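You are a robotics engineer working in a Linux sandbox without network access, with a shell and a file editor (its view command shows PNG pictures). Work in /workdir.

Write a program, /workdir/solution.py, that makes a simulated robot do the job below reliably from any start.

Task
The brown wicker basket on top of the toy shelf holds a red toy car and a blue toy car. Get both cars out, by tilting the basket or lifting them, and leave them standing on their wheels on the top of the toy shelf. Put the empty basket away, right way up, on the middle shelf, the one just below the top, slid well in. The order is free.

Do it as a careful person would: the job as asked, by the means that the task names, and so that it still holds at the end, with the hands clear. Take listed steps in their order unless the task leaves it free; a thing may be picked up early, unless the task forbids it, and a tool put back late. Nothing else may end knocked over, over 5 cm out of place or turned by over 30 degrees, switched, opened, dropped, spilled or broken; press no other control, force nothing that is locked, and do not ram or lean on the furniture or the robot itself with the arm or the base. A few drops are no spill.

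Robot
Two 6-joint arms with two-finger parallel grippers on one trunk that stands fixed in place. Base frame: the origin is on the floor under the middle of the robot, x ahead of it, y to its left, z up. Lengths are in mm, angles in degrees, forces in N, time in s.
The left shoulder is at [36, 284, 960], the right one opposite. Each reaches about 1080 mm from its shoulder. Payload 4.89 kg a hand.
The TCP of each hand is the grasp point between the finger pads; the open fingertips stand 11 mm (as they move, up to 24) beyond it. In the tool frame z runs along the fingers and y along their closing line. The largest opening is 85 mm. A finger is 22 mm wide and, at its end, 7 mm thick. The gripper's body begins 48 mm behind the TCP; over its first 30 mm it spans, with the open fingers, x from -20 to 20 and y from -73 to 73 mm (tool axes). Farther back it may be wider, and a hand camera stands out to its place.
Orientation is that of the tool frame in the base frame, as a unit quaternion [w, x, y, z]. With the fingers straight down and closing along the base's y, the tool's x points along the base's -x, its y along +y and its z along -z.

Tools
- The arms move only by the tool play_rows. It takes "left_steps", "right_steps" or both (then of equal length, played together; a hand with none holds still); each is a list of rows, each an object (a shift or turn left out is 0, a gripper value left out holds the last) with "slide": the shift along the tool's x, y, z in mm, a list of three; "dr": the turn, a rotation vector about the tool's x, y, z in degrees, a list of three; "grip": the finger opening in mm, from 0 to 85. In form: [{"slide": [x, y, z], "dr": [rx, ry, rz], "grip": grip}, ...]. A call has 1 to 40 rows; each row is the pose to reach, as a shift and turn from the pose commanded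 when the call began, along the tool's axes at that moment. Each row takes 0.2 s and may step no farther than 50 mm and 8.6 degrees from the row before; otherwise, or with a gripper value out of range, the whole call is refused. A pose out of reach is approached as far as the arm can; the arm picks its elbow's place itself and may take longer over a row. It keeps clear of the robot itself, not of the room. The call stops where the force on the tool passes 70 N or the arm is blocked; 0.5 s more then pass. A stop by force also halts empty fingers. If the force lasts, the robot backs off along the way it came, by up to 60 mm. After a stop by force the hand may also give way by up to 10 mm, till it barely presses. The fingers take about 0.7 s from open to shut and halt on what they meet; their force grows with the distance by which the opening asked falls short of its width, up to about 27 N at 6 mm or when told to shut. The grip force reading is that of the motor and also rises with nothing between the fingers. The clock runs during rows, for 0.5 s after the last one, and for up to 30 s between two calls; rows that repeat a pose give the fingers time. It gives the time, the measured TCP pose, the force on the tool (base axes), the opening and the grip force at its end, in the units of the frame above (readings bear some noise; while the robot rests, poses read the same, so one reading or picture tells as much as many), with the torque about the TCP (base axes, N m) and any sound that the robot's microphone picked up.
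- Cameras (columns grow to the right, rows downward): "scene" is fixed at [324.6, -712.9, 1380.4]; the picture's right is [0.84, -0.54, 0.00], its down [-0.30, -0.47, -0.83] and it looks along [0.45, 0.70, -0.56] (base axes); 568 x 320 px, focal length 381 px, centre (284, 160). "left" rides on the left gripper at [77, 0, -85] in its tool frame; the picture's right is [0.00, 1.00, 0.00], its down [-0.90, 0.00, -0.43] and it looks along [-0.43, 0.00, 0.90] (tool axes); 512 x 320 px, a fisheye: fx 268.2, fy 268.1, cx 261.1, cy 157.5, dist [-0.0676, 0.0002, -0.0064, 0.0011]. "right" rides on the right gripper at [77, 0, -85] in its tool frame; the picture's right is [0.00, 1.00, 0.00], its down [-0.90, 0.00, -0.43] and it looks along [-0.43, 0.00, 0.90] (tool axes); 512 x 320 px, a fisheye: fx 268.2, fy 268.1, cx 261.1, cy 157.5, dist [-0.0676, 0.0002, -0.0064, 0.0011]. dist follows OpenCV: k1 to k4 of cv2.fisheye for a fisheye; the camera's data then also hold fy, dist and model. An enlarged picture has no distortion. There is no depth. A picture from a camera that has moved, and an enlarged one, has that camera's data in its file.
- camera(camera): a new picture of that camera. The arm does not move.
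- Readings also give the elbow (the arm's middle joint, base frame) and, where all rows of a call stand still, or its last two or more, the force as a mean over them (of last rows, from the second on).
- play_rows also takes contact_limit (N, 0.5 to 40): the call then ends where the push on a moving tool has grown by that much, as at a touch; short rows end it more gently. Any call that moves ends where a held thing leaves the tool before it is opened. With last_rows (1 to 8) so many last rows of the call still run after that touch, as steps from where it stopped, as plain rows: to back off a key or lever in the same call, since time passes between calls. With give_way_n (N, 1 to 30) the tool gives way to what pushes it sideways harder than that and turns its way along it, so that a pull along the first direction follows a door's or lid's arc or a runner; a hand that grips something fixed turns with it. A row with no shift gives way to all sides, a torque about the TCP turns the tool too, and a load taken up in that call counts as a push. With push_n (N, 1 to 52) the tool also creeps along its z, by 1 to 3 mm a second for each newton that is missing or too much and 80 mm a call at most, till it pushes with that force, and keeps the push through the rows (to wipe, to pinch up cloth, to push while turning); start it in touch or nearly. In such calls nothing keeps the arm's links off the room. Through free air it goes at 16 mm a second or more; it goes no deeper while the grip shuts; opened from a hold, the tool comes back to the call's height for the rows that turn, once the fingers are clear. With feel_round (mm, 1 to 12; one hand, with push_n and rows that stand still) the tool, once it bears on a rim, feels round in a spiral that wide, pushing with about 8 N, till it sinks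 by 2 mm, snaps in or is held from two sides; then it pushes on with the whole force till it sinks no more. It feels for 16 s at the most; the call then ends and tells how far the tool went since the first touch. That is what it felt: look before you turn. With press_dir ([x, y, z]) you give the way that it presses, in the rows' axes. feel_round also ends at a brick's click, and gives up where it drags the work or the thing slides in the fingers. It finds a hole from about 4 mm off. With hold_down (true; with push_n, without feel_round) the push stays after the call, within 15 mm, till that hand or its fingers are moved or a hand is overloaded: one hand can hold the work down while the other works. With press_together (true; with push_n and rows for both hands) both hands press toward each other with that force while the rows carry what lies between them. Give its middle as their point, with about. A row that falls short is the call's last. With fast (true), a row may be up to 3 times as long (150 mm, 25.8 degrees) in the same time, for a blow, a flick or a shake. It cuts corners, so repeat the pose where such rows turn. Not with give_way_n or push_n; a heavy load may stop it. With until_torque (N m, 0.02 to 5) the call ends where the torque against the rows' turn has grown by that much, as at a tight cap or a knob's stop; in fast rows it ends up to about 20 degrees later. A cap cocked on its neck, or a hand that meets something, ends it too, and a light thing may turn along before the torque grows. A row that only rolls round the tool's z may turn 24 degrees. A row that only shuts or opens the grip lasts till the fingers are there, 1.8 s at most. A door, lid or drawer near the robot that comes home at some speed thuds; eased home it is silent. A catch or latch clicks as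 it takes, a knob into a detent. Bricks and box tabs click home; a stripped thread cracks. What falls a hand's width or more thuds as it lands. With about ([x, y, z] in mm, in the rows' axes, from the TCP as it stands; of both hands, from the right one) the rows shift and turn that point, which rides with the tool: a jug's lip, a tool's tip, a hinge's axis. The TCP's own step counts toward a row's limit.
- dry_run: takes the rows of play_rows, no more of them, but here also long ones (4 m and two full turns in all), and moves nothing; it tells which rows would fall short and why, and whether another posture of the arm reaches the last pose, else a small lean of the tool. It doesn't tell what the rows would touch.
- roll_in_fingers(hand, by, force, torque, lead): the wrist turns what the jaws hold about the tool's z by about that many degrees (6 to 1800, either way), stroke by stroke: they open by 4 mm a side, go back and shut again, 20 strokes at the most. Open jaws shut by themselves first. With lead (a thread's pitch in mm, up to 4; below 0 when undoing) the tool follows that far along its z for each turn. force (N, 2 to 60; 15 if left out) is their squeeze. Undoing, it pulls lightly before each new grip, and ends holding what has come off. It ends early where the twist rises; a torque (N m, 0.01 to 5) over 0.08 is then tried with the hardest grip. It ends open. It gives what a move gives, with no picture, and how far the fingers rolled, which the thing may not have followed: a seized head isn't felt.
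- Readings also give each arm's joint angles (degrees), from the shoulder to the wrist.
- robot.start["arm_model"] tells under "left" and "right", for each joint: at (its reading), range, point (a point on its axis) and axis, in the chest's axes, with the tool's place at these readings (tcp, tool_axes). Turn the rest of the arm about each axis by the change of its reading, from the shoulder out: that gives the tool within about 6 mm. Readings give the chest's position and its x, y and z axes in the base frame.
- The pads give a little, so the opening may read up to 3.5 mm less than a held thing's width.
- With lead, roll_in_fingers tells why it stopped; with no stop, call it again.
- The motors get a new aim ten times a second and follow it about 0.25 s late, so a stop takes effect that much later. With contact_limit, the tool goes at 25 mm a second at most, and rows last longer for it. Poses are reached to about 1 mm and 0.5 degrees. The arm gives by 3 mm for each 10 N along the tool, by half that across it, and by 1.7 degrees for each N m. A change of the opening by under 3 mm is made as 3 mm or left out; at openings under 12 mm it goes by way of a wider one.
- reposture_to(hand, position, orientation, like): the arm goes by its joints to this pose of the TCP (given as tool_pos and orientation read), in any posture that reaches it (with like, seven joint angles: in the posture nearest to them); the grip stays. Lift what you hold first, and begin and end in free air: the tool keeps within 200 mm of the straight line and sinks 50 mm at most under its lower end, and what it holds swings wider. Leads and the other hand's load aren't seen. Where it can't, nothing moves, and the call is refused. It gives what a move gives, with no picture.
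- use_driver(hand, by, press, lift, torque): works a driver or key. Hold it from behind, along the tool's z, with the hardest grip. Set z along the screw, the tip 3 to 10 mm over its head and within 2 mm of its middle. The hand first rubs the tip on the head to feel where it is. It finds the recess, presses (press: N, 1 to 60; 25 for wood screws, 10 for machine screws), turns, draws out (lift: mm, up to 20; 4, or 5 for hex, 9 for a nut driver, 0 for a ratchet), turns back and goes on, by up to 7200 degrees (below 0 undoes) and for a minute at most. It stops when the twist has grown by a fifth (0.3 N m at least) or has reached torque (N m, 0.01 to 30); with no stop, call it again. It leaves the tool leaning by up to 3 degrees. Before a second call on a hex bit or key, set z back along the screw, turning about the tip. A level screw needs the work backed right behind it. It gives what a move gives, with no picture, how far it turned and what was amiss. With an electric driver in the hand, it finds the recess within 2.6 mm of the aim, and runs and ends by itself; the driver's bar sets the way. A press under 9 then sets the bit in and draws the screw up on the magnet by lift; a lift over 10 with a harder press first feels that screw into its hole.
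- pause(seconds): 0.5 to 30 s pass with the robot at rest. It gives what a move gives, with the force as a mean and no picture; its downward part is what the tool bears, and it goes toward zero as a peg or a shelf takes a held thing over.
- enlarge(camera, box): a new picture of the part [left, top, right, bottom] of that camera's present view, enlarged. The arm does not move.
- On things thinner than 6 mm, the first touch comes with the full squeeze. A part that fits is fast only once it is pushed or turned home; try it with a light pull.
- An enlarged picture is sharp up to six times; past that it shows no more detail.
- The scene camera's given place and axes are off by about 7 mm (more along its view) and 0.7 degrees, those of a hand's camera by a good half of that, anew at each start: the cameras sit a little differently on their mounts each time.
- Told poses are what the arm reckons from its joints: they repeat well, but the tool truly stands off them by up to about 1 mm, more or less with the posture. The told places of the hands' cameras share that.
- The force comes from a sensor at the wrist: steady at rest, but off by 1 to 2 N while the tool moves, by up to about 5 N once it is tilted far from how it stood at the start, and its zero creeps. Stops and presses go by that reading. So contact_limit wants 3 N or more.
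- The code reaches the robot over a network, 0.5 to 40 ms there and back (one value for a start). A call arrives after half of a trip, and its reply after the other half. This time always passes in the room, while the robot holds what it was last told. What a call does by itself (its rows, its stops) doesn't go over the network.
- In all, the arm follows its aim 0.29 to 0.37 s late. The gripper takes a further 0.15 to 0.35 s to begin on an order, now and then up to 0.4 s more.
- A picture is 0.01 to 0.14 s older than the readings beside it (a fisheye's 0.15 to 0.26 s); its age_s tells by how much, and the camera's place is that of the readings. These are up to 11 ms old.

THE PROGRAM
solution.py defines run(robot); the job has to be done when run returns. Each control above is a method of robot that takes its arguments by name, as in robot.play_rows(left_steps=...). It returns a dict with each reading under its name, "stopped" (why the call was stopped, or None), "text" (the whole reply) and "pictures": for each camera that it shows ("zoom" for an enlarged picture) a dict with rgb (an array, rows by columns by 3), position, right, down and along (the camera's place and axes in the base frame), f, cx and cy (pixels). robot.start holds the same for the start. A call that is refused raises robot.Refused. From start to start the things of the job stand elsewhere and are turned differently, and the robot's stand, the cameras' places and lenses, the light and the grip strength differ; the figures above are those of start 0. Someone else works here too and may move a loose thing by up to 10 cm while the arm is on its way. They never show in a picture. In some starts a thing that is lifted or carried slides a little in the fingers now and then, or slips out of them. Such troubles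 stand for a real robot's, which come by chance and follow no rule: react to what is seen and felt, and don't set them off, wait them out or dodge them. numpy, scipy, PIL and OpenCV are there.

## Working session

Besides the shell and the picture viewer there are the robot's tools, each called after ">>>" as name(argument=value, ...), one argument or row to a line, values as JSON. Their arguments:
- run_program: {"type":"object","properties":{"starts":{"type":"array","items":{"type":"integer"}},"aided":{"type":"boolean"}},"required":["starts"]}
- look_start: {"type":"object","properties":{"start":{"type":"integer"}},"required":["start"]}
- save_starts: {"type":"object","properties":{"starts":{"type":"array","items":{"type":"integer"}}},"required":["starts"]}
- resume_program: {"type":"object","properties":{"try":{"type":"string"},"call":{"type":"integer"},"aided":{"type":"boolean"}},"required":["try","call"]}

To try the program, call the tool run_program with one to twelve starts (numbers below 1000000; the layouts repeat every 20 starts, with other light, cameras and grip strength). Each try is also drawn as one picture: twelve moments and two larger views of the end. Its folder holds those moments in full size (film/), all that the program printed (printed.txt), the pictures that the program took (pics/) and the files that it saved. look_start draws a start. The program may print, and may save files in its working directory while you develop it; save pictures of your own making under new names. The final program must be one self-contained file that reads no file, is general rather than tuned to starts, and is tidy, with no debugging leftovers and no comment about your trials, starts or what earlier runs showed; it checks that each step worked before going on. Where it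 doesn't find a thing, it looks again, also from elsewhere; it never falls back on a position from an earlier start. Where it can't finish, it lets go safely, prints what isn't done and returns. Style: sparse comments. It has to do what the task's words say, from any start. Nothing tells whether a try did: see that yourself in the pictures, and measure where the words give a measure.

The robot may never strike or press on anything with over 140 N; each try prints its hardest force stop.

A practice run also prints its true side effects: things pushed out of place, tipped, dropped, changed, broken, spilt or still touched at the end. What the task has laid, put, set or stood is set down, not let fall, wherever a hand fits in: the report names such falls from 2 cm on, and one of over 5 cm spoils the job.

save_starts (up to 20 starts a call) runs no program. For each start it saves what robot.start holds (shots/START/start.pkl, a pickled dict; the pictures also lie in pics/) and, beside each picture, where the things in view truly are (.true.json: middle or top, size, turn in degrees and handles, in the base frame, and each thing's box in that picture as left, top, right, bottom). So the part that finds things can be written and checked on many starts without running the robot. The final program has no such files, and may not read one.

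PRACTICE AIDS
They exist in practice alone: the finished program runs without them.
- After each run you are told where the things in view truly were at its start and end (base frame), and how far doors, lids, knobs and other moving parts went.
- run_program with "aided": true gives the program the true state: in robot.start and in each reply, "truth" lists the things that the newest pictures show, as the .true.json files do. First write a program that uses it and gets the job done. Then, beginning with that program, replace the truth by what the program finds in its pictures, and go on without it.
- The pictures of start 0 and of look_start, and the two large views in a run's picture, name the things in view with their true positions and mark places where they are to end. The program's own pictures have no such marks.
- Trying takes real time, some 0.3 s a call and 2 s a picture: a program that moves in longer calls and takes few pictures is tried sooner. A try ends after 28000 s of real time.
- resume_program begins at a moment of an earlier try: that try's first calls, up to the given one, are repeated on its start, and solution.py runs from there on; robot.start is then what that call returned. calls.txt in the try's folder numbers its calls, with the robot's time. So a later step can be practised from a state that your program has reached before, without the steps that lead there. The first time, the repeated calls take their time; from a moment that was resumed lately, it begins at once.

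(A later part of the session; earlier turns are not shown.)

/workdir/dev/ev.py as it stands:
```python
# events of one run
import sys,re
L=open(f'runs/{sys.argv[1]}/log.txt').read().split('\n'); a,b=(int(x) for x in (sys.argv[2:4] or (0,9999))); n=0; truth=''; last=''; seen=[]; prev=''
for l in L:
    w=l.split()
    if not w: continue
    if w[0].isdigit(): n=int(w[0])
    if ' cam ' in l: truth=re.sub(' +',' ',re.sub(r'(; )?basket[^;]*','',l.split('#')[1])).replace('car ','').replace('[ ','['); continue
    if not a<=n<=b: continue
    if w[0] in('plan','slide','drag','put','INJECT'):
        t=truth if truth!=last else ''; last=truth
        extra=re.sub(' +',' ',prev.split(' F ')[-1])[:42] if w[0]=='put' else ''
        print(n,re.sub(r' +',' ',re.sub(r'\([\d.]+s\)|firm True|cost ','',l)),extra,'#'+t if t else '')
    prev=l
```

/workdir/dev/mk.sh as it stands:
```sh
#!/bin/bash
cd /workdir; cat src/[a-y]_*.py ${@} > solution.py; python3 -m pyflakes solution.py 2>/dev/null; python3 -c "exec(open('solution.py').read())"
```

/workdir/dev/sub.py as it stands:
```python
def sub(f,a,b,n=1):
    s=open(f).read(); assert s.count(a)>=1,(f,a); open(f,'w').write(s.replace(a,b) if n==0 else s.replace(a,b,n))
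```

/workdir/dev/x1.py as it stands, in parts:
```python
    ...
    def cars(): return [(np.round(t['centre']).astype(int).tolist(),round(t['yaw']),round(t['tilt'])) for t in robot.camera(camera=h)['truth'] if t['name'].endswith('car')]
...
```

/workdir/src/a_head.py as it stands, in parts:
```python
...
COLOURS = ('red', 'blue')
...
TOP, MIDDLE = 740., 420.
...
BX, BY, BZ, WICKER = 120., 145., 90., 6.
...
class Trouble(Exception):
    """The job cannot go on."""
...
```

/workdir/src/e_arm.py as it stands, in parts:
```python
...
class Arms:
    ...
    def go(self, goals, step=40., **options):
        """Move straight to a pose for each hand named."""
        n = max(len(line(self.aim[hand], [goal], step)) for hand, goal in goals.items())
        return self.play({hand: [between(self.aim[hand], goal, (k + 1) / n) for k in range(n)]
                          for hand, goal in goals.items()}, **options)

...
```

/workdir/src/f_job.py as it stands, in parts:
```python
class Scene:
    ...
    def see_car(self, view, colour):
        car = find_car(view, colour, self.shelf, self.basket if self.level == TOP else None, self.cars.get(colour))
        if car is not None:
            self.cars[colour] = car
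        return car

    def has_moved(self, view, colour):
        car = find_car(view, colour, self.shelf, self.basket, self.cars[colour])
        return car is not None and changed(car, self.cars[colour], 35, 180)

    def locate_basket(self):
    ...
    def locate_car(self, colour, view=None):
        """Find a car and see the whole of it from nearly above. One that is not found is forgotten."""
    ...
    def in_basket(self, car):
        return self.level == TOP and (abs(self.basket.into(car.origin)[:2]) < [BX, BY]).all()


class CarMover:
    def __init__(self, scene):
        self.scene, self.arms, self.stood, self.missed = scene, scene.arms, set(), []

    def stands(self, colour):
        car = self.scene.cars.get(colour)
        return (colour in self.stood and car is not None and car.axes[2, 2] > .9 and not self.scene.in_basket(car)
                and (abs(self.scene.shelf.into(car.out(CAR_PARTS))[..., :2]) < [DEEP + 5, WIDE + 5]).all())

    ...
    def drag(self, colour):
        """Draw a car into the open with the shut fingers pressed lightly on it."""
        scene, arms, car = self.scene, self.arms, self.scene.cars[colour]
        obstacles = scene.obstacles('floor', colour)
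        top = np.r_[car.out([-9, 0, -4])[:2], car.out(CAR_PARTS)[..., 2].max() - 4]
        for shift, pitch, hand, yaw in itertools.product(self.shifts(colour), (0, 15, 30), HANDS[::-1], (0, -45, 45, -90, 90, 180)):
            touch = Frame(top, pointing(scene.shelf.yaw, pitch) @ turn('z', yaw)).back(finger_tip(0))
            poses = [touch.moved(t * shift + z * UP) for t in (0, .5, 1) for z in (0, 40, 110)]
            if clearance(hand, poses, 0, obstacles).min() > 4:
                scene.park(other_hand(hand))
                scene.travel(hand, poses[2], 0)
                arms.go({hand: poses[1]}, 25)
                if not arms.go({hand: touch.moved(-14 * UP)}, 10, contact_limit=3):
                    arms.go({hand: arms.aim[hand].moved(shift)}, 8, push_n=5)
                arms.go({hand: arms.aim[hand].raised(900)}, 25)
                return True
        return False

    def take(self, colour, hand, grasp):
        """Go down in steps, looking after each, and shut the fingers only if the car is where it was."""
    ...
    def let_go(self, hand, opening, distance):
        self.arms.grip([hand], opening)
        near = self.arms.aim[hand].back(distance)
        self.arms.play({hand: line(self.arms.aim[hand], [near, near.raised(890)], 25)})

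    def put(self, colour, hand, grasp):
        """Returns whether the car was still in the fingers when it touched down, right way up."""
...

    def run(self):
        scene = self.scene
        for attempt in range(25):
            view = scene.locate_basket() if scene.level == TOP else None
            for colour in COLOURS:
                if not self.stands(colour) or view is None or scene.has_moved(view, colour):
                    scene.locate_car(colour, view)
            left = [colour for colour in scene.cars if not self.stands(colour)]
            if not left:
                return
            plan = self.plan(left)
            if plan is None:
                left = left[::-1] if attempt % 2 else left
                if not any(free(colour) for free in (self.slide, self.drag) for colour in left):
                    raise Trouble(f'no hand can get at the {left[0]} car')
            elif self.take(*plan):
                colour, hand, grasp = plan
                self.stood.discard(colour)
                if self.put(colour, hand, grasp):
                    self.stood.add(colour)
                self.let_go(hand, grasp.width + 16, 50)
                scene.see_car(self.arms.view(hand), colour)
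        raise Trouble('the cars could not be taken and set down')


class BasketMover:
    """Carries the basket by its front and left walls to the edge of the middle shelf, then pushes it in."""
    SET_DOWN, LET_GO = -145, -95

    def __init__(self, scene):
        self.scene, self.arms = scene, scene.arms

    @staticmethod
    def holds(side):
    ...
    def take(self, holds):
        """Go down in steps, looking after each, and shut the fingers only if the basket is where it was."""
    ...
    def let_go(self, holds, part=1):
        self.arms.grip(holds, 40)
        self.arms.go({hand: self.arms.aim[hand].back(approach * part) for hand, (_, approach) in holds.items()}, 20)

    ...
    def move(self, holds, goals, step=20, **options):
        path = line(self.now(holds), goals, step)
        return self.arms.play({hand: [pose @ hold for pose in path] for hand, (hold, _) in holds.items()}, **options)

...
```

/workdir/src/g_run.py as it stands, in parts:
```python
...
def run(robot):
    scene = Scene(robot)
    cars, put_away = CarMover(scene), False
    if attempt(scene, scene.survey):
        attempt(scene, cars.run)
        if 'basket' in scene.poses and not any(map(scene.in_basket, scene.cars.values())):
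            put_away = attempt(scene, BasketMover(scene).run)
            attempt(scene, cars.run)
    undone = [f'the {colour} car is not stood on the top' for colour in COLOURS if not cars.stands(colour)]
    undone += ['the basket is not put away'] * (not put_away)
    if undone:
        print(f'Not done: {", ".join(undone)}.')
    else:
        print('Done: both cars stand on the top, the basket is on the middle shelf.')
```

View /workdir/dev/v.png

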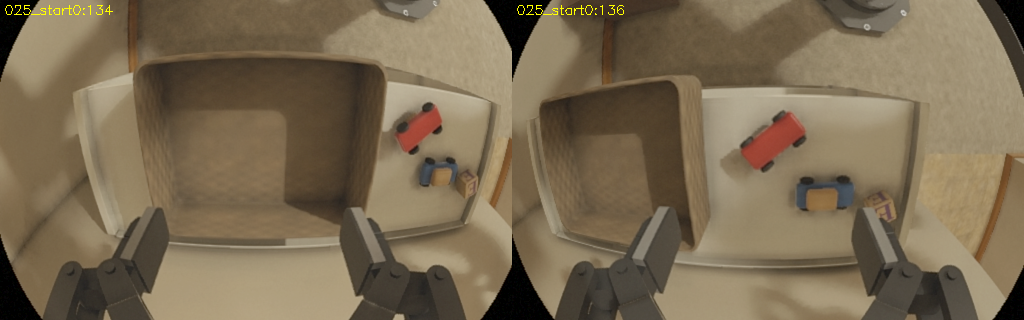

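```bash
cd /workdir && python3 - <<'E'
exec(open('dev/sub.py').read())
s=open('src/f_job.py').read()
a=s.index('    def run(self):\n        scene = self.scene\n        for attempt in range(25)'); b=s.index('class BasketMover')
s=s[:a]+'''    def move(self, colour, hand, grasp):
        if not self.take(colour, hand, grasp):
            return False
        self.stood.discard(colour)
        if self.put(colour, hand, grasp):
            self.stood.add(colour)
        self.let_go(hand, grasp.width + 16, 50)
        self.scene.see_car(self.arms.view(hand), colour)
        return True

    def look(self):
        """The colours of the cars that are seen and not yet stood on the top."""
        scene = self.scene
        view = scene.locate_basket() if scene.level == TOP else None
        for colour in COLOURS:
            if not self.stands(colour) or view is None or scene.has_moved(view, colour):
                scene.locate_car(colour, view)
        return [colour for colour in scene.cars if not self.stands(colour)]

    def run(self):
        """Stand the cars on the top. One for which the empty basket leaves no room is left for later."""
        scene, fruitless = self.scene, 0
        for attempt in range(25):
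            left = self.look()[::-1 if attempt % 2 else 1]
            if not left:
                return
            plan = self.plan(left)
            if (plan is None or fruitless > 2) and scene.level == TOP and scene.basket_empty():
                return
            fruitless += 1
            if fruitless % 4 == 0 and any(map(self.drag, plan[:1] if plan else left)):
                continue
            if plan is None:
                if not any(free(colour) for free in (self.slide, self.drag) for colour in left):
                    raise Trouble(f'no hand can get at the {left[0]} car')
            elif self.move(*plan):
                fruitless = 0
        if self.look():
            raise Trouble('the cars could not be taken and set down')


'''+s[b:]
open('src/f_job.py','w').write(s)
sub('src/f_job.py','''[BX, BY]).all()


class CarMover''','''[BX, BY]).all()

    def basket_empty(self):
        return not any(map(self.in_basket, self.cars.values()))


class CarMover''')
sub('src/g_run.py',"not any(map(scene.in_basket, scene.cars.values()))","scene.basket_empty()")
sub('src/f_job.py','''                arms.go({hand: poses[1]}, 25)
''','')
E
grep -n "def drag" -A 20 src/f_job.py
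```

```text
309:    def drag(self, colour):
310-        """Draw a car into the open with the shut fingers pressed lightly on it."""
311-        scene, arms, car = self.scene, self.arms, self.scene.cars[colour]
312-        obstacles = scene.obstacles('floor', colour)
313-        top = np.r_[car.out([-9, 0, -4])[:2], car.out(CAR_PARTS)[..., 2].max() - 4]
314-        for shift, pitch, hand, yaw in itertools.product(self.shifts(colour), (0, 15, 30), HANDS[::-1], (0, -45, 45, -90, 90, 180)):
315-            touch = Frame(top, pointing(scene.shelf.yaw, pitch) @ turn('z', yaw)).back(finger_tip(0))
316-            poses = [touch.moved(t * shift + z * UP) for t in (0, .5, 1) for z in (0, 40, 110)]
317-            if clearance(hand, poses, 0, obstacles).min() > 4:
318-                scene.park(other_hand(hand))
319-                scene.travel(hand, poses[2], 0)
320-                if not arms.go({hand: touch.moved(-14 * UP)}, 10, contact_limit=3):
321-                    arms.go({hand: arms.aim[hand].moved(shift)}, 8, push_n=5)
322-                arms.go({hand: arms.aim[hand].raised(900)}, 25)
323-                return True
324-        return False
325-
326-    def take(self, colour, hand, grasp):
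327-        """Go down in steps, looking after each, and shut the fingers only if the car is where it was."""
328-        scene, arms, car = self.scene, self.arms, self.scene.cars[colour]
329-        hold, planned = car.inverse() @ grasp.tool, car
```

```bash
cd /workdir && rm -f dev/drop.txt dev/inject.txt && echo 025_start14/v092.pkl > dev/resume.txt && dev/mk.sh dev/z_dev.py; sed -n 88,94p runs/025_start14/calls.txt | cut -c1-100
```

```text
88 149.1 s play_rows
89 150.8 s play_rows
90 150.8 s camera
91 154.3 s play_rows
92 154.3 s camera
93 157.2 s play_rows
94 157.2 s camera
```

>>> resume_program(
  try="025_start14",
  call=91,
  aided=true,
)

```text
start 14: the program ran to its end; ended at 316 s after 89 calls; force stops 0; side effects: none; picture: runs/026_start14/film.png
truly, at the start (base frame, mm): toy car middle [720.0, -178.0, 766.0], turned -90.0 degrees; toy shelf top shelf top [725.0, -100.0, 740.0], turned -90.0 degrees; toy car middle [720.0, -298.0, 766.0], turned -90.0 degrees; apple basket middle [720.0, -238.0, 785.0], turned 0.0 degrees; family room light switch middle [867.0, 230.0, 1173.0], turned to 25.0 degrees (shut -25.0, open 25.0); letter block middle [806.0, 180.0, 760.0], turned -67.0 degrees
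truly, at the end (base frame, mm): toy car middle [711.0, 123.0, 760.0], turned 0.0 degrees; toy shelf top shelf top [725.0, -100.0, 740.0], turned -90.0 degrees; toy car middle [741.0, 1.0, 760.0], turned 180.0 degrees; apple basket middle [746.0, -133.0, 465.0], turned 0.0 degrees; toy shelf second shelf top [725.0, -100.0, 420.0], turned -90.0 degrees; family room light switch middle [867.0, 230.0, 1173.0], turned to 25.0 degrees (shut -25.0, open 25.0); letter block middle [806.0, 180.0, 760.0], turned -67.0 degrees
truly, parts that move: family room light switch turns from -25 (shut) to 25 (open) degrees: 25 at the start, 25 to 25 on the way, 25 at the end
Done: both cars stand on the top, the basket is on the middle shelf.
```

```bash
cd /workdir && python3 dev/ev.py 026_start14 | cut -c1-150; rm -f dev/resume.txt
```

```text
4  plan red right 1.5 o 64 [-14 226 766] [89. 0. 0.]   # [-17 228 760] -90 t0; [23 -25 791] 42 t90
13  plan red right 5.5 o 64 [ -2 297 770] [90. -9. 0.]   # [-1 299 760] -91 t0; [23 -25 791] 42 t90
24  put True [-15 225 760] -90 roll 0  [0 1 1] o 38.0 26 stopped in row 5 (right  
29  plan None   # [-15 225 760] -90 t0; [23 -25 791] 42 t90
29  slide blue False   
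33  drag blue True   
35  plan blue right 9.4 o 64 [-21 -67 779] [20. 18. 0.]   # [-15 225 760] -90 t0; [-25 -60 766] 20 t0
46  put True [ 15 105 760] 90 roll 0  [0 1 1] o 38.0 18 stopped in row 5 (right  
53  plan -30 {'left': (([-30., 142., 56.]), ([ -0., 0., -15.])), 'right': (([-117., -30., 56.]), ([90., 0., 0.]))}   # [-15 225 760] -90 t0; [15 103 7
```

>>> run_program(
  starts=[60,61,62,63,64,65,66,67,68,69,70,71],
  aided=true,
)

```text
start 60: the program ran to its end; ended at 143 s after 77 calls; force stops 0; side effects: none; picture: runs/027_start60/film.png
truly, at the start (base frame, mm): toy car middle [812.0, -8.0, 766.0], turned -45.0 degrees; toy shelf top shelf top [831.0, 53.0, 740.0], turned -45.0 degrees; toy car middle [897.0, -93.0, 766.0], turned -45.0 degrees; apple basket middle [854.0, -51.0, 785.0], turned 45.0 degrees; toy shelf second shelf top [831.0, 53.0, 420.0], turned -45.0 degrees; letter block middle [619.0, 306.0, 760.0], turned -22.0 degrees
truly, at the end (base frame, mm): toy car middle [682.0, 222.0, 760.0], turned -135.0 degrees; toy shelf top shelf top [831.0, 53.0, 740.0], turned -45.0 degrees; toy car middle [683.0, 116.0, 760.0], turned -135.0 degrees; apple basket middle [926.0, -12.0, 465.0], turned 45.0 degrees; toy shelf second shelf top [831.0, 53.0, 420.0], turned -45.0 degrees; letter block middle [619.0, 306.0, 760.0], turned -22.0 degrees
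Done: both cars stand on the top, the basket is on the middle shelf.

start 61: the program ran to its end; ended at 188 s after 101 calls; force stops 0; side effects: none; picture: runs/027_start61/film.png
truly, at the start (base frame, mm): toy car middle [752.0, -68.0, 766.0], turned -45.0 degrees; toy shelf top shelf top [760.0, -18.0, 740.0], turned -45.0 degrees; toy car middle [837.0, -153.0, 766.0], turned -45.0 degrees; apple basket middle [795.0, -110.0, 785.0], turned 45.0 degrees; toy shelf second shelf top [760.0, -18.0, 420.0], turned -45.0 degrees; letter block middle [559.0, 245.0, 760.0], turned -22.0 degrees
truly, at the end (base frame, mm): toy car middle [610.0, 44.0, 760.0], turned -134.0 degrees; toy shelf top shelf top [760.0, -18.0, 740.0], turned -45.0 degrees; toy car middle [610.0, 151.0, 760.0], turned -135.0 degrees; apple basket middle [853.0, -82.0, 465.0], turned 45.0 degrees; toy shelf second shelf top [760.0, -18.0, 420.0], turned -45.0 degrees; letter block middle [559.0, 245.0, 760.0], turned -22.0 degrees
Done: both cars stand on the top, the basket is on the middle shelf.

start 62: the program ran to its end; ended at 196 s after 111 calls; force stops 0; side effects: none; picture: runs/027_start62/film.png
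truly, at the start (base frame, mm): toy car middle [691.0, -30.0, 766.0], turned -90.0 degrees; toy car middle [691.0, -150.0, 766.0], turned -90.0 degrees; apple basket middle [691.0, -90.0, 785.0], turned 0.0 degrees; letter block middle [777.0, 328.0, 760.0], turned -67.0 degrees; family room light switch middle [867.0, 330.0, 1173.0], turned to 25.0 degrees (shut -25.0, open 25.0)
truly, at the end (base frame, mm): toy car middle [742.0, 149.0, 760.0], turned -180.0 degrees; toy shelf top shelf top [725.0, 0.0, 740.0], turned -90.0 degrees; toy car middle [667.0, 265.0, 760.0], turned 180.0 degrees; apple basket middle [746.0, -110.0, 465.0], turned 0.0 degrees; letter block middle [777.0, 328.0, 760.0], turned -67.0 degrees; family room light switch middle [867.0, 330.0, 1173.0], turned to 25.0 degrees (shut -25.0, open 25.0)
truly, parts that move: family room light switch turns from -25 (shut) to 25 (open) degrees: 25 at the start, 25 to 25 on the way, 25 at the end
Done: both cars stand on the top, the basket is on the middle shelf.

start 63: the program ran to its end; ended at 166 s after 94 calls; force stops 0; side effects: none; picture: runs/027_start63/film.png
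truly, at the start (base frame, mm): toy car middle [720.0, -166.0, 766.0], turned -90.0 degrees; toy shelf top shelf top [725.0, -100.0, 740.0], turned -90.0 degrees; toy car middle [720.0, -286.0, 766.0], turned -90.0 degrees; apple basket middle [720.0, -226.0, 785.0], turned 0.0 degrees; toy shelf second shelf top [725.0, -100.0, 420.0], turned -90.0 degrees; letter block middle [806.0, 192.0, 760.0], turned -67.0 degrees
truly, at the end (base frame, mm): toy car middle [786.0, 17.0, 760.0], turned 0.0 degrees; toy shelf top shelf top [725.0, -100.0, 740.0], turned -90.0 degrees; toy car middle [710.0, 111.0, 760.0], turned 0.0 degrees; apple basket middle [746.0, -214.0, 465.0], turned 0.0 degrees; toy shelf second shelf top [725.0, -100.0, 420.0], turned -90.0 degrees; letter block middle [806.0, 192.0, 760.0], turned -67.0 degrees
Done: both cars stand on the top, the basket is on the middle shelf.

start 64: the program ran to its end; ended at 145 s after 77 calls; force stops 0; side effects: none; picture: runs/027_start64/film.png
truly, at the start (base frame, mm): toy car middle [720.0, -174.0, 766.0], turned -90.0 degrees; toy shelf top shelf top [725.0, 0.0, 740.0], turned -90.0 degrees; toy car middle [720.0, -294.0, 766.0], turned -90.0 degrees; apple basket middle [720.0, -234.0, 785.0], turned 0.0 degrees; letter block middle [806.0, 183.0, 760.0], turned -67.0 degrees
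truly, at the end (base frame, mm): toy car middle [740.0, 0.0, 760.0], turned -180.0 degrees; toy shelf top shelf top [725.0, 0.0, 740.0], turned -90.0 degrees; toy car middle [710.0, 135.0, 760.0], turned -180.0 degrees; apple basket middle [746.0, -110.0, 465.0], turned 0.0 degrees; letter block middle [806.0, 183.0, 760.0], turned -67.0 degrees
Done: both cars stand on the top, the basket is on the middle shelf.

start 65: the program ran to its end; ended at 139 s after 77 calls; force stops 0; side effects: none; picture: runs/027_start65/film.png
truly, at the start (base frame, mm): toy car middle [720.0, -156.0, 766.0], turned -90.0 degrees; toy shelf top shelf top [725.0, -50.0, 740.0], turned -90.0 degrees; toy car middle [720.0, -276.0, 766.0], turned -90.0 degrees; apple basket middle [720.0, -216.0, 785.0], turned 0.0 degrees; family room light switch middle [867.0, 280.0, 1173.0], turned to 25.0 degrees (shut -25.0, open 25.0); letter block middle [806.0, 202.0, 760.0], turned -67.0 degrees
truly, at the end (base frame, mm): toy car middle [741.0, 21.0, 760.0], turned 0.0 degrees; toy shelf top shelf top [725.0, -50.0, 740.0], turned -90.0 degrees; toy car middle [710.0, 158.0, 760.0], turned 0.0 degrees; apple basket middle [746.0, -162.0, 465.0], turned 0.0 degrees; family room light switch middle [867.0, 280.0, 1173.0], turned to 25.0 degrees (shut -25.0, open 25.0); letter block middle [806.0, 202.0, 760.0], turned -67.0 degrees
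truly, parts that move: family room light switch turns from -25 (shut) to 25 (open) degrees: 25 at the start, 25 to 25 on the way, 25 at the end
Done: both cars stand on the top, the basket is on the middle shelf.

start 66: the program ran to its end; ended at 145 s after 77 calls; force stops 0; side effects: none; picture: runs/027_start66/film.png
truly, at the start (base frame, mm): toy car middle [720.0, -216.0, 766.0], turned -90.0 degrees; toy shelf top shelf top [725.0, -50.0, 740.0], turned -90.0 degrees; toy car middle [720.0, -336.0, 766.0], turned -90.0 degrees; apple basket middle [720.0, -276.0, 785.0], turned 0.0 degrees; toy shelf second shelf top [725.0, -50.0, 420.0], turned -90.0 degrees; family room light switch middle [867.0, 280.0, 1173.0], turned to 25.0 degrees (shut -25.0, open 25.0); letter block middle [806.0, 142.0, 760.0], turned -67.0 degrees
truly, at the end (base frame, mm): toy car middle [741.0, -38.0, 760.0], turned 179.0 degrees; toy shelf top shelf top [725.0, -50.0, 740.0], turned -90.0 degrees; toy car middle [711.0, 83.0, 760.0], turned -180.0 degrees; apple basket middle [746.0, -159.0, 465.0], turned 0.0 degrees; letter block middle [806.0, 142.0, 760.0], turned -67.0 degrees; family room light switch middle [867.0, 280.0, 1173.0], turned to 25.0 degrees (shut -25.0, open 25.0)
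truly, parts that move: family room light switch turns from -25 (shut) to 25 (open) degrees: 25 at the start, 25 to 25 on the way, 25 at the end
Done: both cars stand on the top, the basket is on the middle shelf.

start 67: the program ran to its end; ended at 146 s after 77 calls; force stops 0; side effects: none; picture: runs/027_start67/film.png
truly, at the start (base frame, mm): toy car middle [720.0, -169.0, 766.0], turned -90.0 degrees; toy shelf top shelf top [725.0, -50.0, 740.0], turned -90.0 degrees; toy car middle [720.0, -289.0, 766.0], turned -90.0 degrees; apple basket middle [720.0, -229.0, 785.0], turned 0.0 degrees; family room light switch middle [867.0, 280.0, 1173.0], turned to 25.0 degrees (shut -25.0, open 25.0); letter block middle [806.0, 189.0, 760.0], turned -67.0 degrees
truly, at the end (base frame, mm): toy car middle [740.0, 6.0, 760.0], turned 0.0 degrees; toy shelf top shelf top [725.0, -50.0, 740.0], turned -90.0 degrees; toy car middle [710.0, 143.0, 760.0], turned 0.0 degrees; apple basket middle [746.0, -82.0, 465.0], turned 0.0 degrees; toy shelf second shelf top [725.0, -50.0, 420.0], turned -90.0 degrees; family room light switch middle [867.0, 280.0, 1173.0], turned to 25.0 degrees (shut -25.0, open 25.0); letter block middle [806.0, 189.0, 760.0], turned -67.0 degrees
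truly, parts that move: family room light switch turns from -25 (shut) to 25 (open) degrees: 25 at the start, 25 to 25 on the way, 25 at the end
Done: both cars stand on the top, the basket is on the middle shelf.

start 68: the program ran to its end; ended at 141 s after 77 calls; force stops 0; side effects: none; picture: runs/027_start68/film.png
truly, at the start (base frame, mm): toy car middle [720.0, -159.0, 766.0], turned -90.0 degrees; toy shelf top shelf top [725.0, -50.0, 740.0], turned -90.0 degrees; toy car middle [720.0, -279.0, 766.0], turned -90.0 degrees; apple basket middle [720.0, -219.0, 785.0], turned 0.0 degrees; letter block middle [806.0, 199.0, 760.0], turned -67.0 degrees
truly, at the end (base frame, mm): toy car middle [742.0, 25.0, 760.0], turned -180.0 degrees; toy shelf top shelf top [725.0, -50.0, 740.0], turned -90.0 degrees; toy car middle [711.0, 146.0, 760.0], turned -180.0 degrees; apple basket middle [746.0, -160.0, 465.0], turned 0.0 degrees; letter block middle [806.0, 199.0, 760.0], turned -67.0 degrees
Done: both cars stand on the top, the basket is on the middle shelf.

start 69: the program ran to its end; ended at 140 s after 77 calls; force stops 0; side effects: none; picture: runs/027_start69/film.png
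truly, at the start (base frame, mm): toy car middle [720.0, -145.0, 766.0], turned -90.0 degrees; toy shelf top shelf top [725.0, -50.0, 740.0], turned -90.0 degrees; toy car middle [720.0, -265.0, 766.0], turned -90.0 degrees; apple basket middle [720.0, -205.0, 785.0], turned 0.0 degrees; family room light switch middle [867.0, 280.0, 1173.0], turned to 25.0 degrees (shut -25.0, open 25.0); letter block middle [806.0, 213.0, 760.0], turned -67.0 degrees
truly, at the end (base frame, mm): toy car middle [741.0, 36.0, 760.0], turned 0.0 degrees; toy shelf top shelf top [725.0, -50.0, 740.0], turned -90.0 degrees; toy car middle [711.0, 158.0, 760.0], turned 0.0 degrees; apple basket middle [746.0, -82.0, 465.0], turned 0.0 degrees; toy shelf second shelf top [725.0, -50.0, 420.0], turned -90.0 degrees; family room light switch middle [867.0, 280.0, 1173.0], turned to 25.0 degrees (shut -25.0, open 25.0); letter block middle [806.0, 213.0, 760.0], turned -67.0 degrees
truly, parts that move: family room light switch turns from -25 (shut) to 25 (open) degrees: 25 at the start, 25 to 25 on the way, 25 at the end
Done: both cars stand on the top, the basket is on the middle shelf.

start 70: the program ran to its end; ended at 164 s after 91 calls; force stops 0; side effects: none; picture: runs/027_start70/film.png
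truly, at the start (base frame, mm): toy car middle [720.0, -198.0, 766.0], turned -90.0 degrees; toy shelf top shelf top [725.0, -50.0, 740.0], turned -90.0 degrees; toy car middle [720.0, -318.0, 766.0], turned -90.0 degrees; apple basket middle [720.0, -258.0, 785.0], turned 0.0 degrees; letter block middle [806.0, 160.0, 760.0], turned -67.0 degrees
truly, at the end (base frame, mm): toy car middle [740.0, -20.0, 760.0], turned 0.0 degrees; toy shelf top shelf top [725.0, -50.0, 740.0], turned -90.0 degrees; toy car middle [710.0, 113.0, 760.0], turned 0.0 degrees; apple basket middle [746.0, -163.0, 465.0], turned 0.0 degrees; letter block middle [806.0, 160.0, 760.0], turned -67.0 degrees
Done: both cars stand on the top, the basket is on the middle shelf.

start 71: the program ran to its end; ended at 141 s after 77 calls; force stops 0; side effects: none; picture: runs/027_start71/film.png
truly, at the start (base frame, mm): toy car middle [820.0, 0.0, 766.0], turned -45.0 degrees; toy car middle [905.0, -85.0, 766.0], turned -45.0 degrees; apple basket middle [863.0, -42.0, 785.0], turned 45.0 degrees; toy shelf second shelf top [831.0, 53.0, 420.0], turned -45.0 degrees; letter block middle [628.0, 314.0, 760.0], turned -22.0 degrees
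truly, at the end (base frame, mm): toy car middle [608.0, 211.0, 760.0], turned 45.0 degrees; toy shelf top shelf top [831.0, 53.0, 740.0], turned -45.0 degrees; toy car middle [735.0, 170.0, 760.0], turned -135.0 degrees; apple basket middle [869.0, 45.0, 465.0], turned 45.0 degrees; toy shelf second shelf top [831.0, 53.0, 420.0], turned -45.0 degrees; letter block middle [628.0, 314.0, 760.0], turned -22.0 degrees
truly, parts that move: family room light switch turns from -25 (shut) to 25 (open) degrees: 25 at the start, 25 to 25 on the way, 25 at the end
Done: both cars stand on the top, the basket is on the middle shelf.
```

```bash
cd /workdir && for s in 61 62 63 70; do echo == $s; python3 dev/ev.py 027_start$s | cut -c1-140; done
```

```text
== 61
7  plan blue right 1.5 o 64 [ -41 -147 772] [-0. 0. 0.]   # [-40 -29 766] 180 t0; [-40 -149 766] 180 t0
18  put True [ 15 225 760] 90 roll 0  [-1 0 2] o 38.0 21 stopped in row 5 (right 
23  plan red right 1.5 o 64 [-42 -29 772] [-0. 0. 0.]   # [-40 -29 766] 180 t0; [15 226 760] 90 t0
30  plan None   # [-107 14 766] 180 t0; [15 226 760] 90 t0
30  slide red False   
34  drag red True   
36  plan red right 1.5 o 64 [-53 -40 772] [-0. 0. 0.]   # [-52 -41 766] 180 t0; [15 226 760] 90 t0
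47  put True [-60 150 760] 90 roll 0  [-1 0 0] o 38.0 20 stopped in row 5 (right 
54  plan -110 {'left': (([-60. , 142. , 76.2]), ([ -0., 0., -45.])), 'right': (([-117., -30., 56.]), ([ 90., 0., -15.]))}   # [-61 151 760] 
65  plan -110 {'left': (([-60. , 142. , 76.2]), ([ -0., 0., -45.])), 'right': (([-117., -30., 56.]), ([ 90., 0., -15.]))}   
== 62
7  plan blue right 3.9 o 64 [ -31 -150 774] [-0. 0. 12.]   # [-36 -28 766] 180 t0; [-36 -148 766] 180 t0
17  put False [-45 270 760] 90 roll 0  [0 0 0] o 37.6 0  
24  plan blue right 3.9 o 64 [-43 272 768] [ 90. 0. -12.]   # [-36 -28 766] 180 t0; [-45 274 760] 89 t0
35  put True [-60 270 760] 90 roll 0  [0 0 1] o 38.1 38 stopped in row 5 (right  
40  plan red right 1.5 o 64 [-34 -30 772] [-0. 0. 0.]   # [-36 -28 766] 180 t0; [-59 267 760] 90 t0
50  put False [ 15 150 760] 90 roll 0  [0 0 1] o 29.9 0 stopped in row 10 (right  
57  plan red right 3.9 o 64 [ 20 151 768] [-87. 0. 12.]   # [17 153 760] 92 t0; [-59 267 760] 90 t0
68  put True [ 15 150 760] 90 roll 0  [1 0 2] o 38.1 38 stopped in row 5 (right  
75  plan -110 {'left': (([-30., 142., 56.]), ([ -0., 0., -15.])), 'right': (([-117., -30., 56.]), ([90., 0., 0.]))}   # [16 151 760] 90 t0; 
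== 63
7  plan blue right 1.5 o 64 [ -3 -184 772] [0. 0. 0.]   # [-6 -65 766] -180 t0; [-6 -185 766] -180 t0
17  put False [-15 240 760] -90 roll 0  [0 0 0] o 30.7 1 stopped in row 14 (right  
24  plan blue right 1.5 o 64 [ -9 168 766] [86. 0. 0.]   # [-6 -65 766] -180 t0; [-10 166 760] -94 t0
35  put True [-15 240 760] -90 roll 0  [0 0 1] o 32.0 17 stopped in row 2 (right  
40  plan red right 1.5 o 64 [ -6 -69 772] [0. 0. 0.]   # [-6 -65 766] -180 t0; [-16 212 760] -90 t0
51  put True [ 60 120 760] -90 roll 0  [-1 -1 1] o 38.0 44 stopped in row 3 (righ 
58  plan -110 {'left': (([-30., 142., 56.]), ([ -0., 0., -15.])), 'right': (([-117., -30., 56.]), ([90., 0., 0.]))}   # [60 119 760] -90 t0;
== 70
7  plan blue right 1.5 o 64 [ -4 -268 772] [-1. 0. 0.]   # [-5 -147 766] -180 t0; [-4 -267 766] -180 t0
18  put True [-15 165 760] -90 roll 0  [-1 0 0] o 37.9 22 stopped in row 5 (right 
23  plan red right 1.5 o 64 [ -5 -150 772] [0. 0. 0.]   # [-5 -147 766] -180 t0; [-15 164 760] -90 t0
32  put False [ 15 30 760] -90 roll 0  [-1 0 0] o 27.1 0 stopped in row 16 (right 
37  plan red right 1.5 o 64 [ -3 -161 772] [-53. 0. 0.]   # [-5 -159 766] -53 t0; [-15 164 760] -90 t0
48  put True [ 15 30 760] -90 roll 0  [0 0 0] o 37.9 22 stopped in row 5 (right  
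55  plan -110 {'left': (([-30., 142., 56.]), ([ -0., 0., -15.])), 'right': (([-117., -30., 56.]), ([90., 0., 0.]))}   # [15 31 760] -90 t0; 
```

View /workdir/runs/027_start60/film.png

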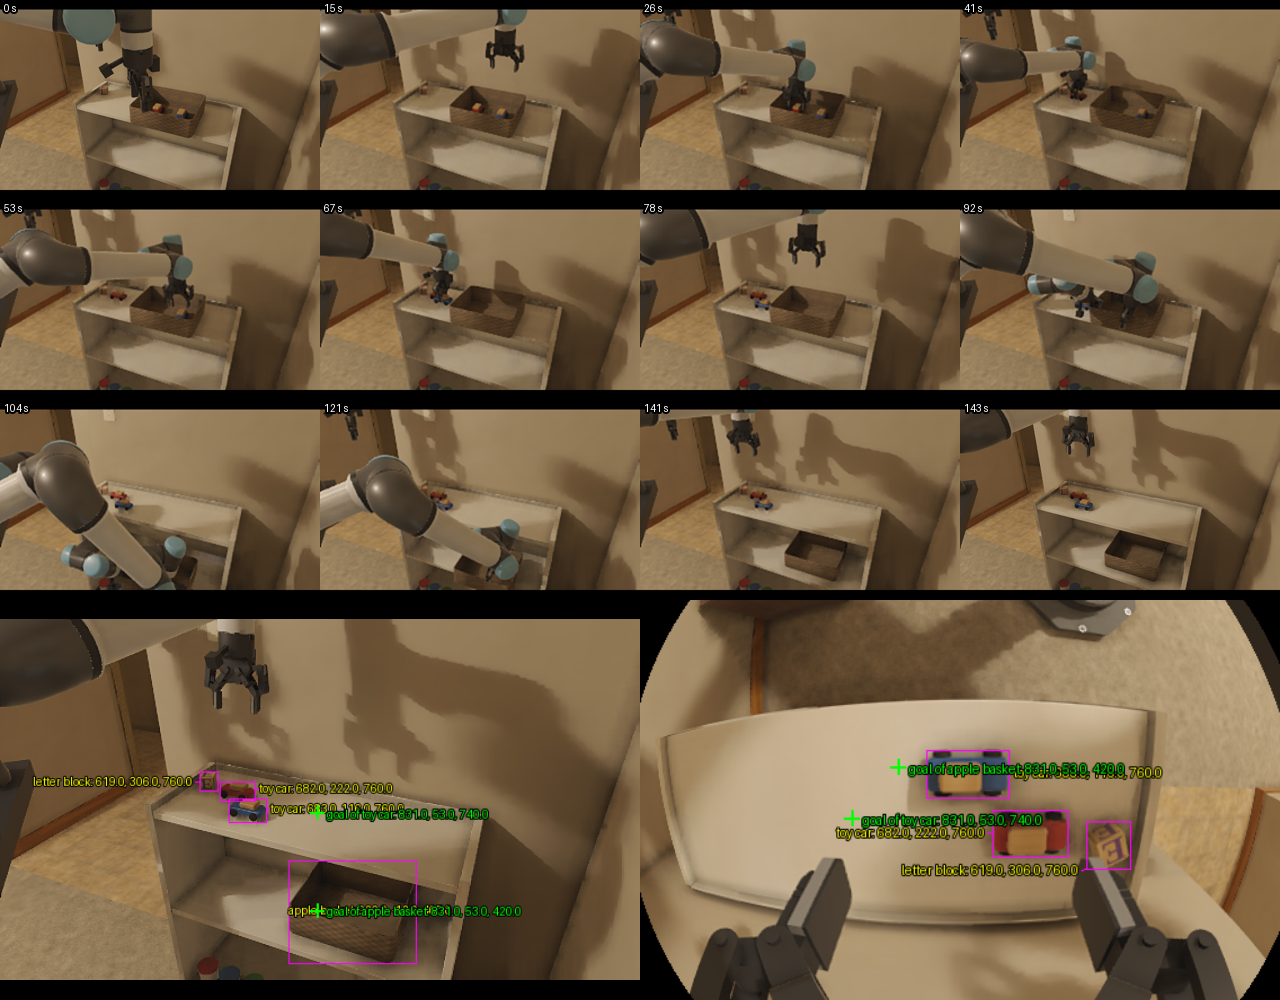

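```bash
cd /workdir && cp -r src dev/src_bak2 && awk 'length>120{print FILENAME":"FNR": "length}' src/*.py | wc -l; awk 'length>120{print FILENAME":"FNR":"$0}' src/*.py; python3 -m pyflakes --version; python3 -m pycodestyle --version
```

```text
27
src/b_see.py:26:        top = (abs(shelf.into(self.on_level(self.pixels, TOP))[..., :2]) < [DEEP - 10, WIDE - 10]).all(-1) & (self.valid > 0)
src/b_see.py:55:        return np.concatenate([xy * (np.sin(angle) / r)[..., None], np.cos(angle)[..., None]], -1) @ self.camera().axes.T
src/b_see.py:85:    grid = np.stack(np.meshgrid(np.arange(150, 1450, cell), np.arange(-900, 900, cell), [z], indexing='ij'), -1)[:, :, 0]
src/b_see.py:107:            fit = cv2.filter2D(cv2.GaussianBlur(fit.astype(np.float32), (0, 0), 1.), -1, kernel, borderType=cv2.BORDER_CONSTANT)
src/b_see.py:173:            pixels, ahead, darker = (view.project(view.tool.out(places + step) - offsets, view.told) for step in (0, along, dark))
src/b_see.py:205:    offset = offsets[at[1]] + .25 * (before - after)[at] / np.minimum((before - 2 * here + after)[at], -1e-9) * (worth[at] > 0)
src/b_see.py:213:        return [match_edges(v, v.cool, frame, basket_edges(frame.into(v.camera().origin)), blockers, reach, v.valid) for v in views]
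src/b_see.py:244:        matches += [(v, 'tool', match_edges(v, v.light, v.tool, finger_edges(), [], reach, v.inside)) for v in views if calibrate]
src/c_find.py:22:    guesses = search_rectangle(views, [v.light for v in views], 752, (143, 398), (1, 0, 0, 0), np.arange(-75, 76, 2.5), 6)
src/d_cars.py:5:    return np.concatenate([middle + corners(-h, h) for h in half - r * (1 - np.eye(3))] + [middle + corners(-half, half) * (1 - .42 * r / half)])
src/d_cars.py:66:    painted = np.clip((tint[part] - (np.percentile(tint[blob], 70) + np.percentile(tint[part][plain], 80)) / 2) / .12, -1, 1)
src/d_cars.py:121:    seen = (paint(view, 'violet') > 0) & (view.valid > 0) & (abs(places[..., :2]) < [DEEP + 10, WIDE + 10]).all(-1) & steep
src/d_cars.py:122:    seen &= cv2.dilate((np.maximum(paint(view, 'red'), paint(view, 'blue')) > .12).astype(np.uint8), np.ones((5, 5), np.uint8)) == 0
src/e_arm.py:24:    spheres = [(base + 138 * inward + upper * t, 62) for t in (.25, .5, .75, 1)] + [(elbow + 65 * inward, 62), (elbow, 66)]
src/e_arm.py:68:    return np.concatenate([centres, origin[:, None] + parts[:, :3] @ axes.transpose(0, 2, 1)], 1), np.r_[radii, parts[:, 3]]
src/e_arm.py:129:                                           'dr': Rotation.from_matrix(m.axes).as_rotvec(degrees=True).tolist()} for m in moves]
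src/f_job.py:20:        things = {'shelf': (self.shelf, SHELF[1 - floor:] + WALLS + self.clutter), 'stand': (Frame.flat((0, 0, 0)), STAND),
src/f_job.py:21:                  'basket': (self.basket, BASKET[:4 + floor]), **{colour: (car, CAR) for colour, car in self.cars.items()}}
src/f_job.py:183:            poses = [tool, tool.back(25), tool.back(50), tool.back(50).raised(890), tool.moved(45 * UP), tool.raised(890)]
src/f_job.py:188:                    cost += 10 * self.covered(car, tool) + 8 * sum(not changed(tool, old, 12, 20) for old in self.missed)
src/f_job.py:222:        levels = [[pose.moved(UP * (TOP + height - pose.out(load)[:, 2].min())) for pose in track] for height in (32, 75, BZ + 30)]
src/f_job.py:314:        for shift, pitch, hand, yaw in itertools.product(self.shifts(colour), (0, 15, 30), HANDS[::-1], (0, -45, 45, -90, 90, 180)):
src/f_job.py:378:        arrived = all(arms.play({hand: part}) and arms.holds(hand, 20, 60) for part in (path[:lifted], path[lifted:]) if part)
src/f_job.py:463:                fits = box_distance(np.concatenate([hold.back(d).out(hand_points(40)) for d in range(0, 80, 12)]), BASKET).min()
src/f_job.py:556:            poses = [scene.shelf @ Frame(p, axes) for p in ((back, y, MIDDLE + 170), (min(x - BX - tip - 25, -160), y, MIDDLE + 55),
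src/f_job.py:558:            rated.append((min(clearance(hand, line(poses[0], poses, 40), 85, scene.obstacles('basket')).min(), 20) - .2 * pitch - .05 * back, poses))
src/f_job.py:580:            scene.poses['basket'][:2] += (shift + scene.shelf.axes[:, 0] * (scene.shelf.axes[:, 0] @ (arms.aim[hand].origin - end.origin)))[:2]
python3.13: No module named pyflakes
python3.13: No module named pycodestyle
```

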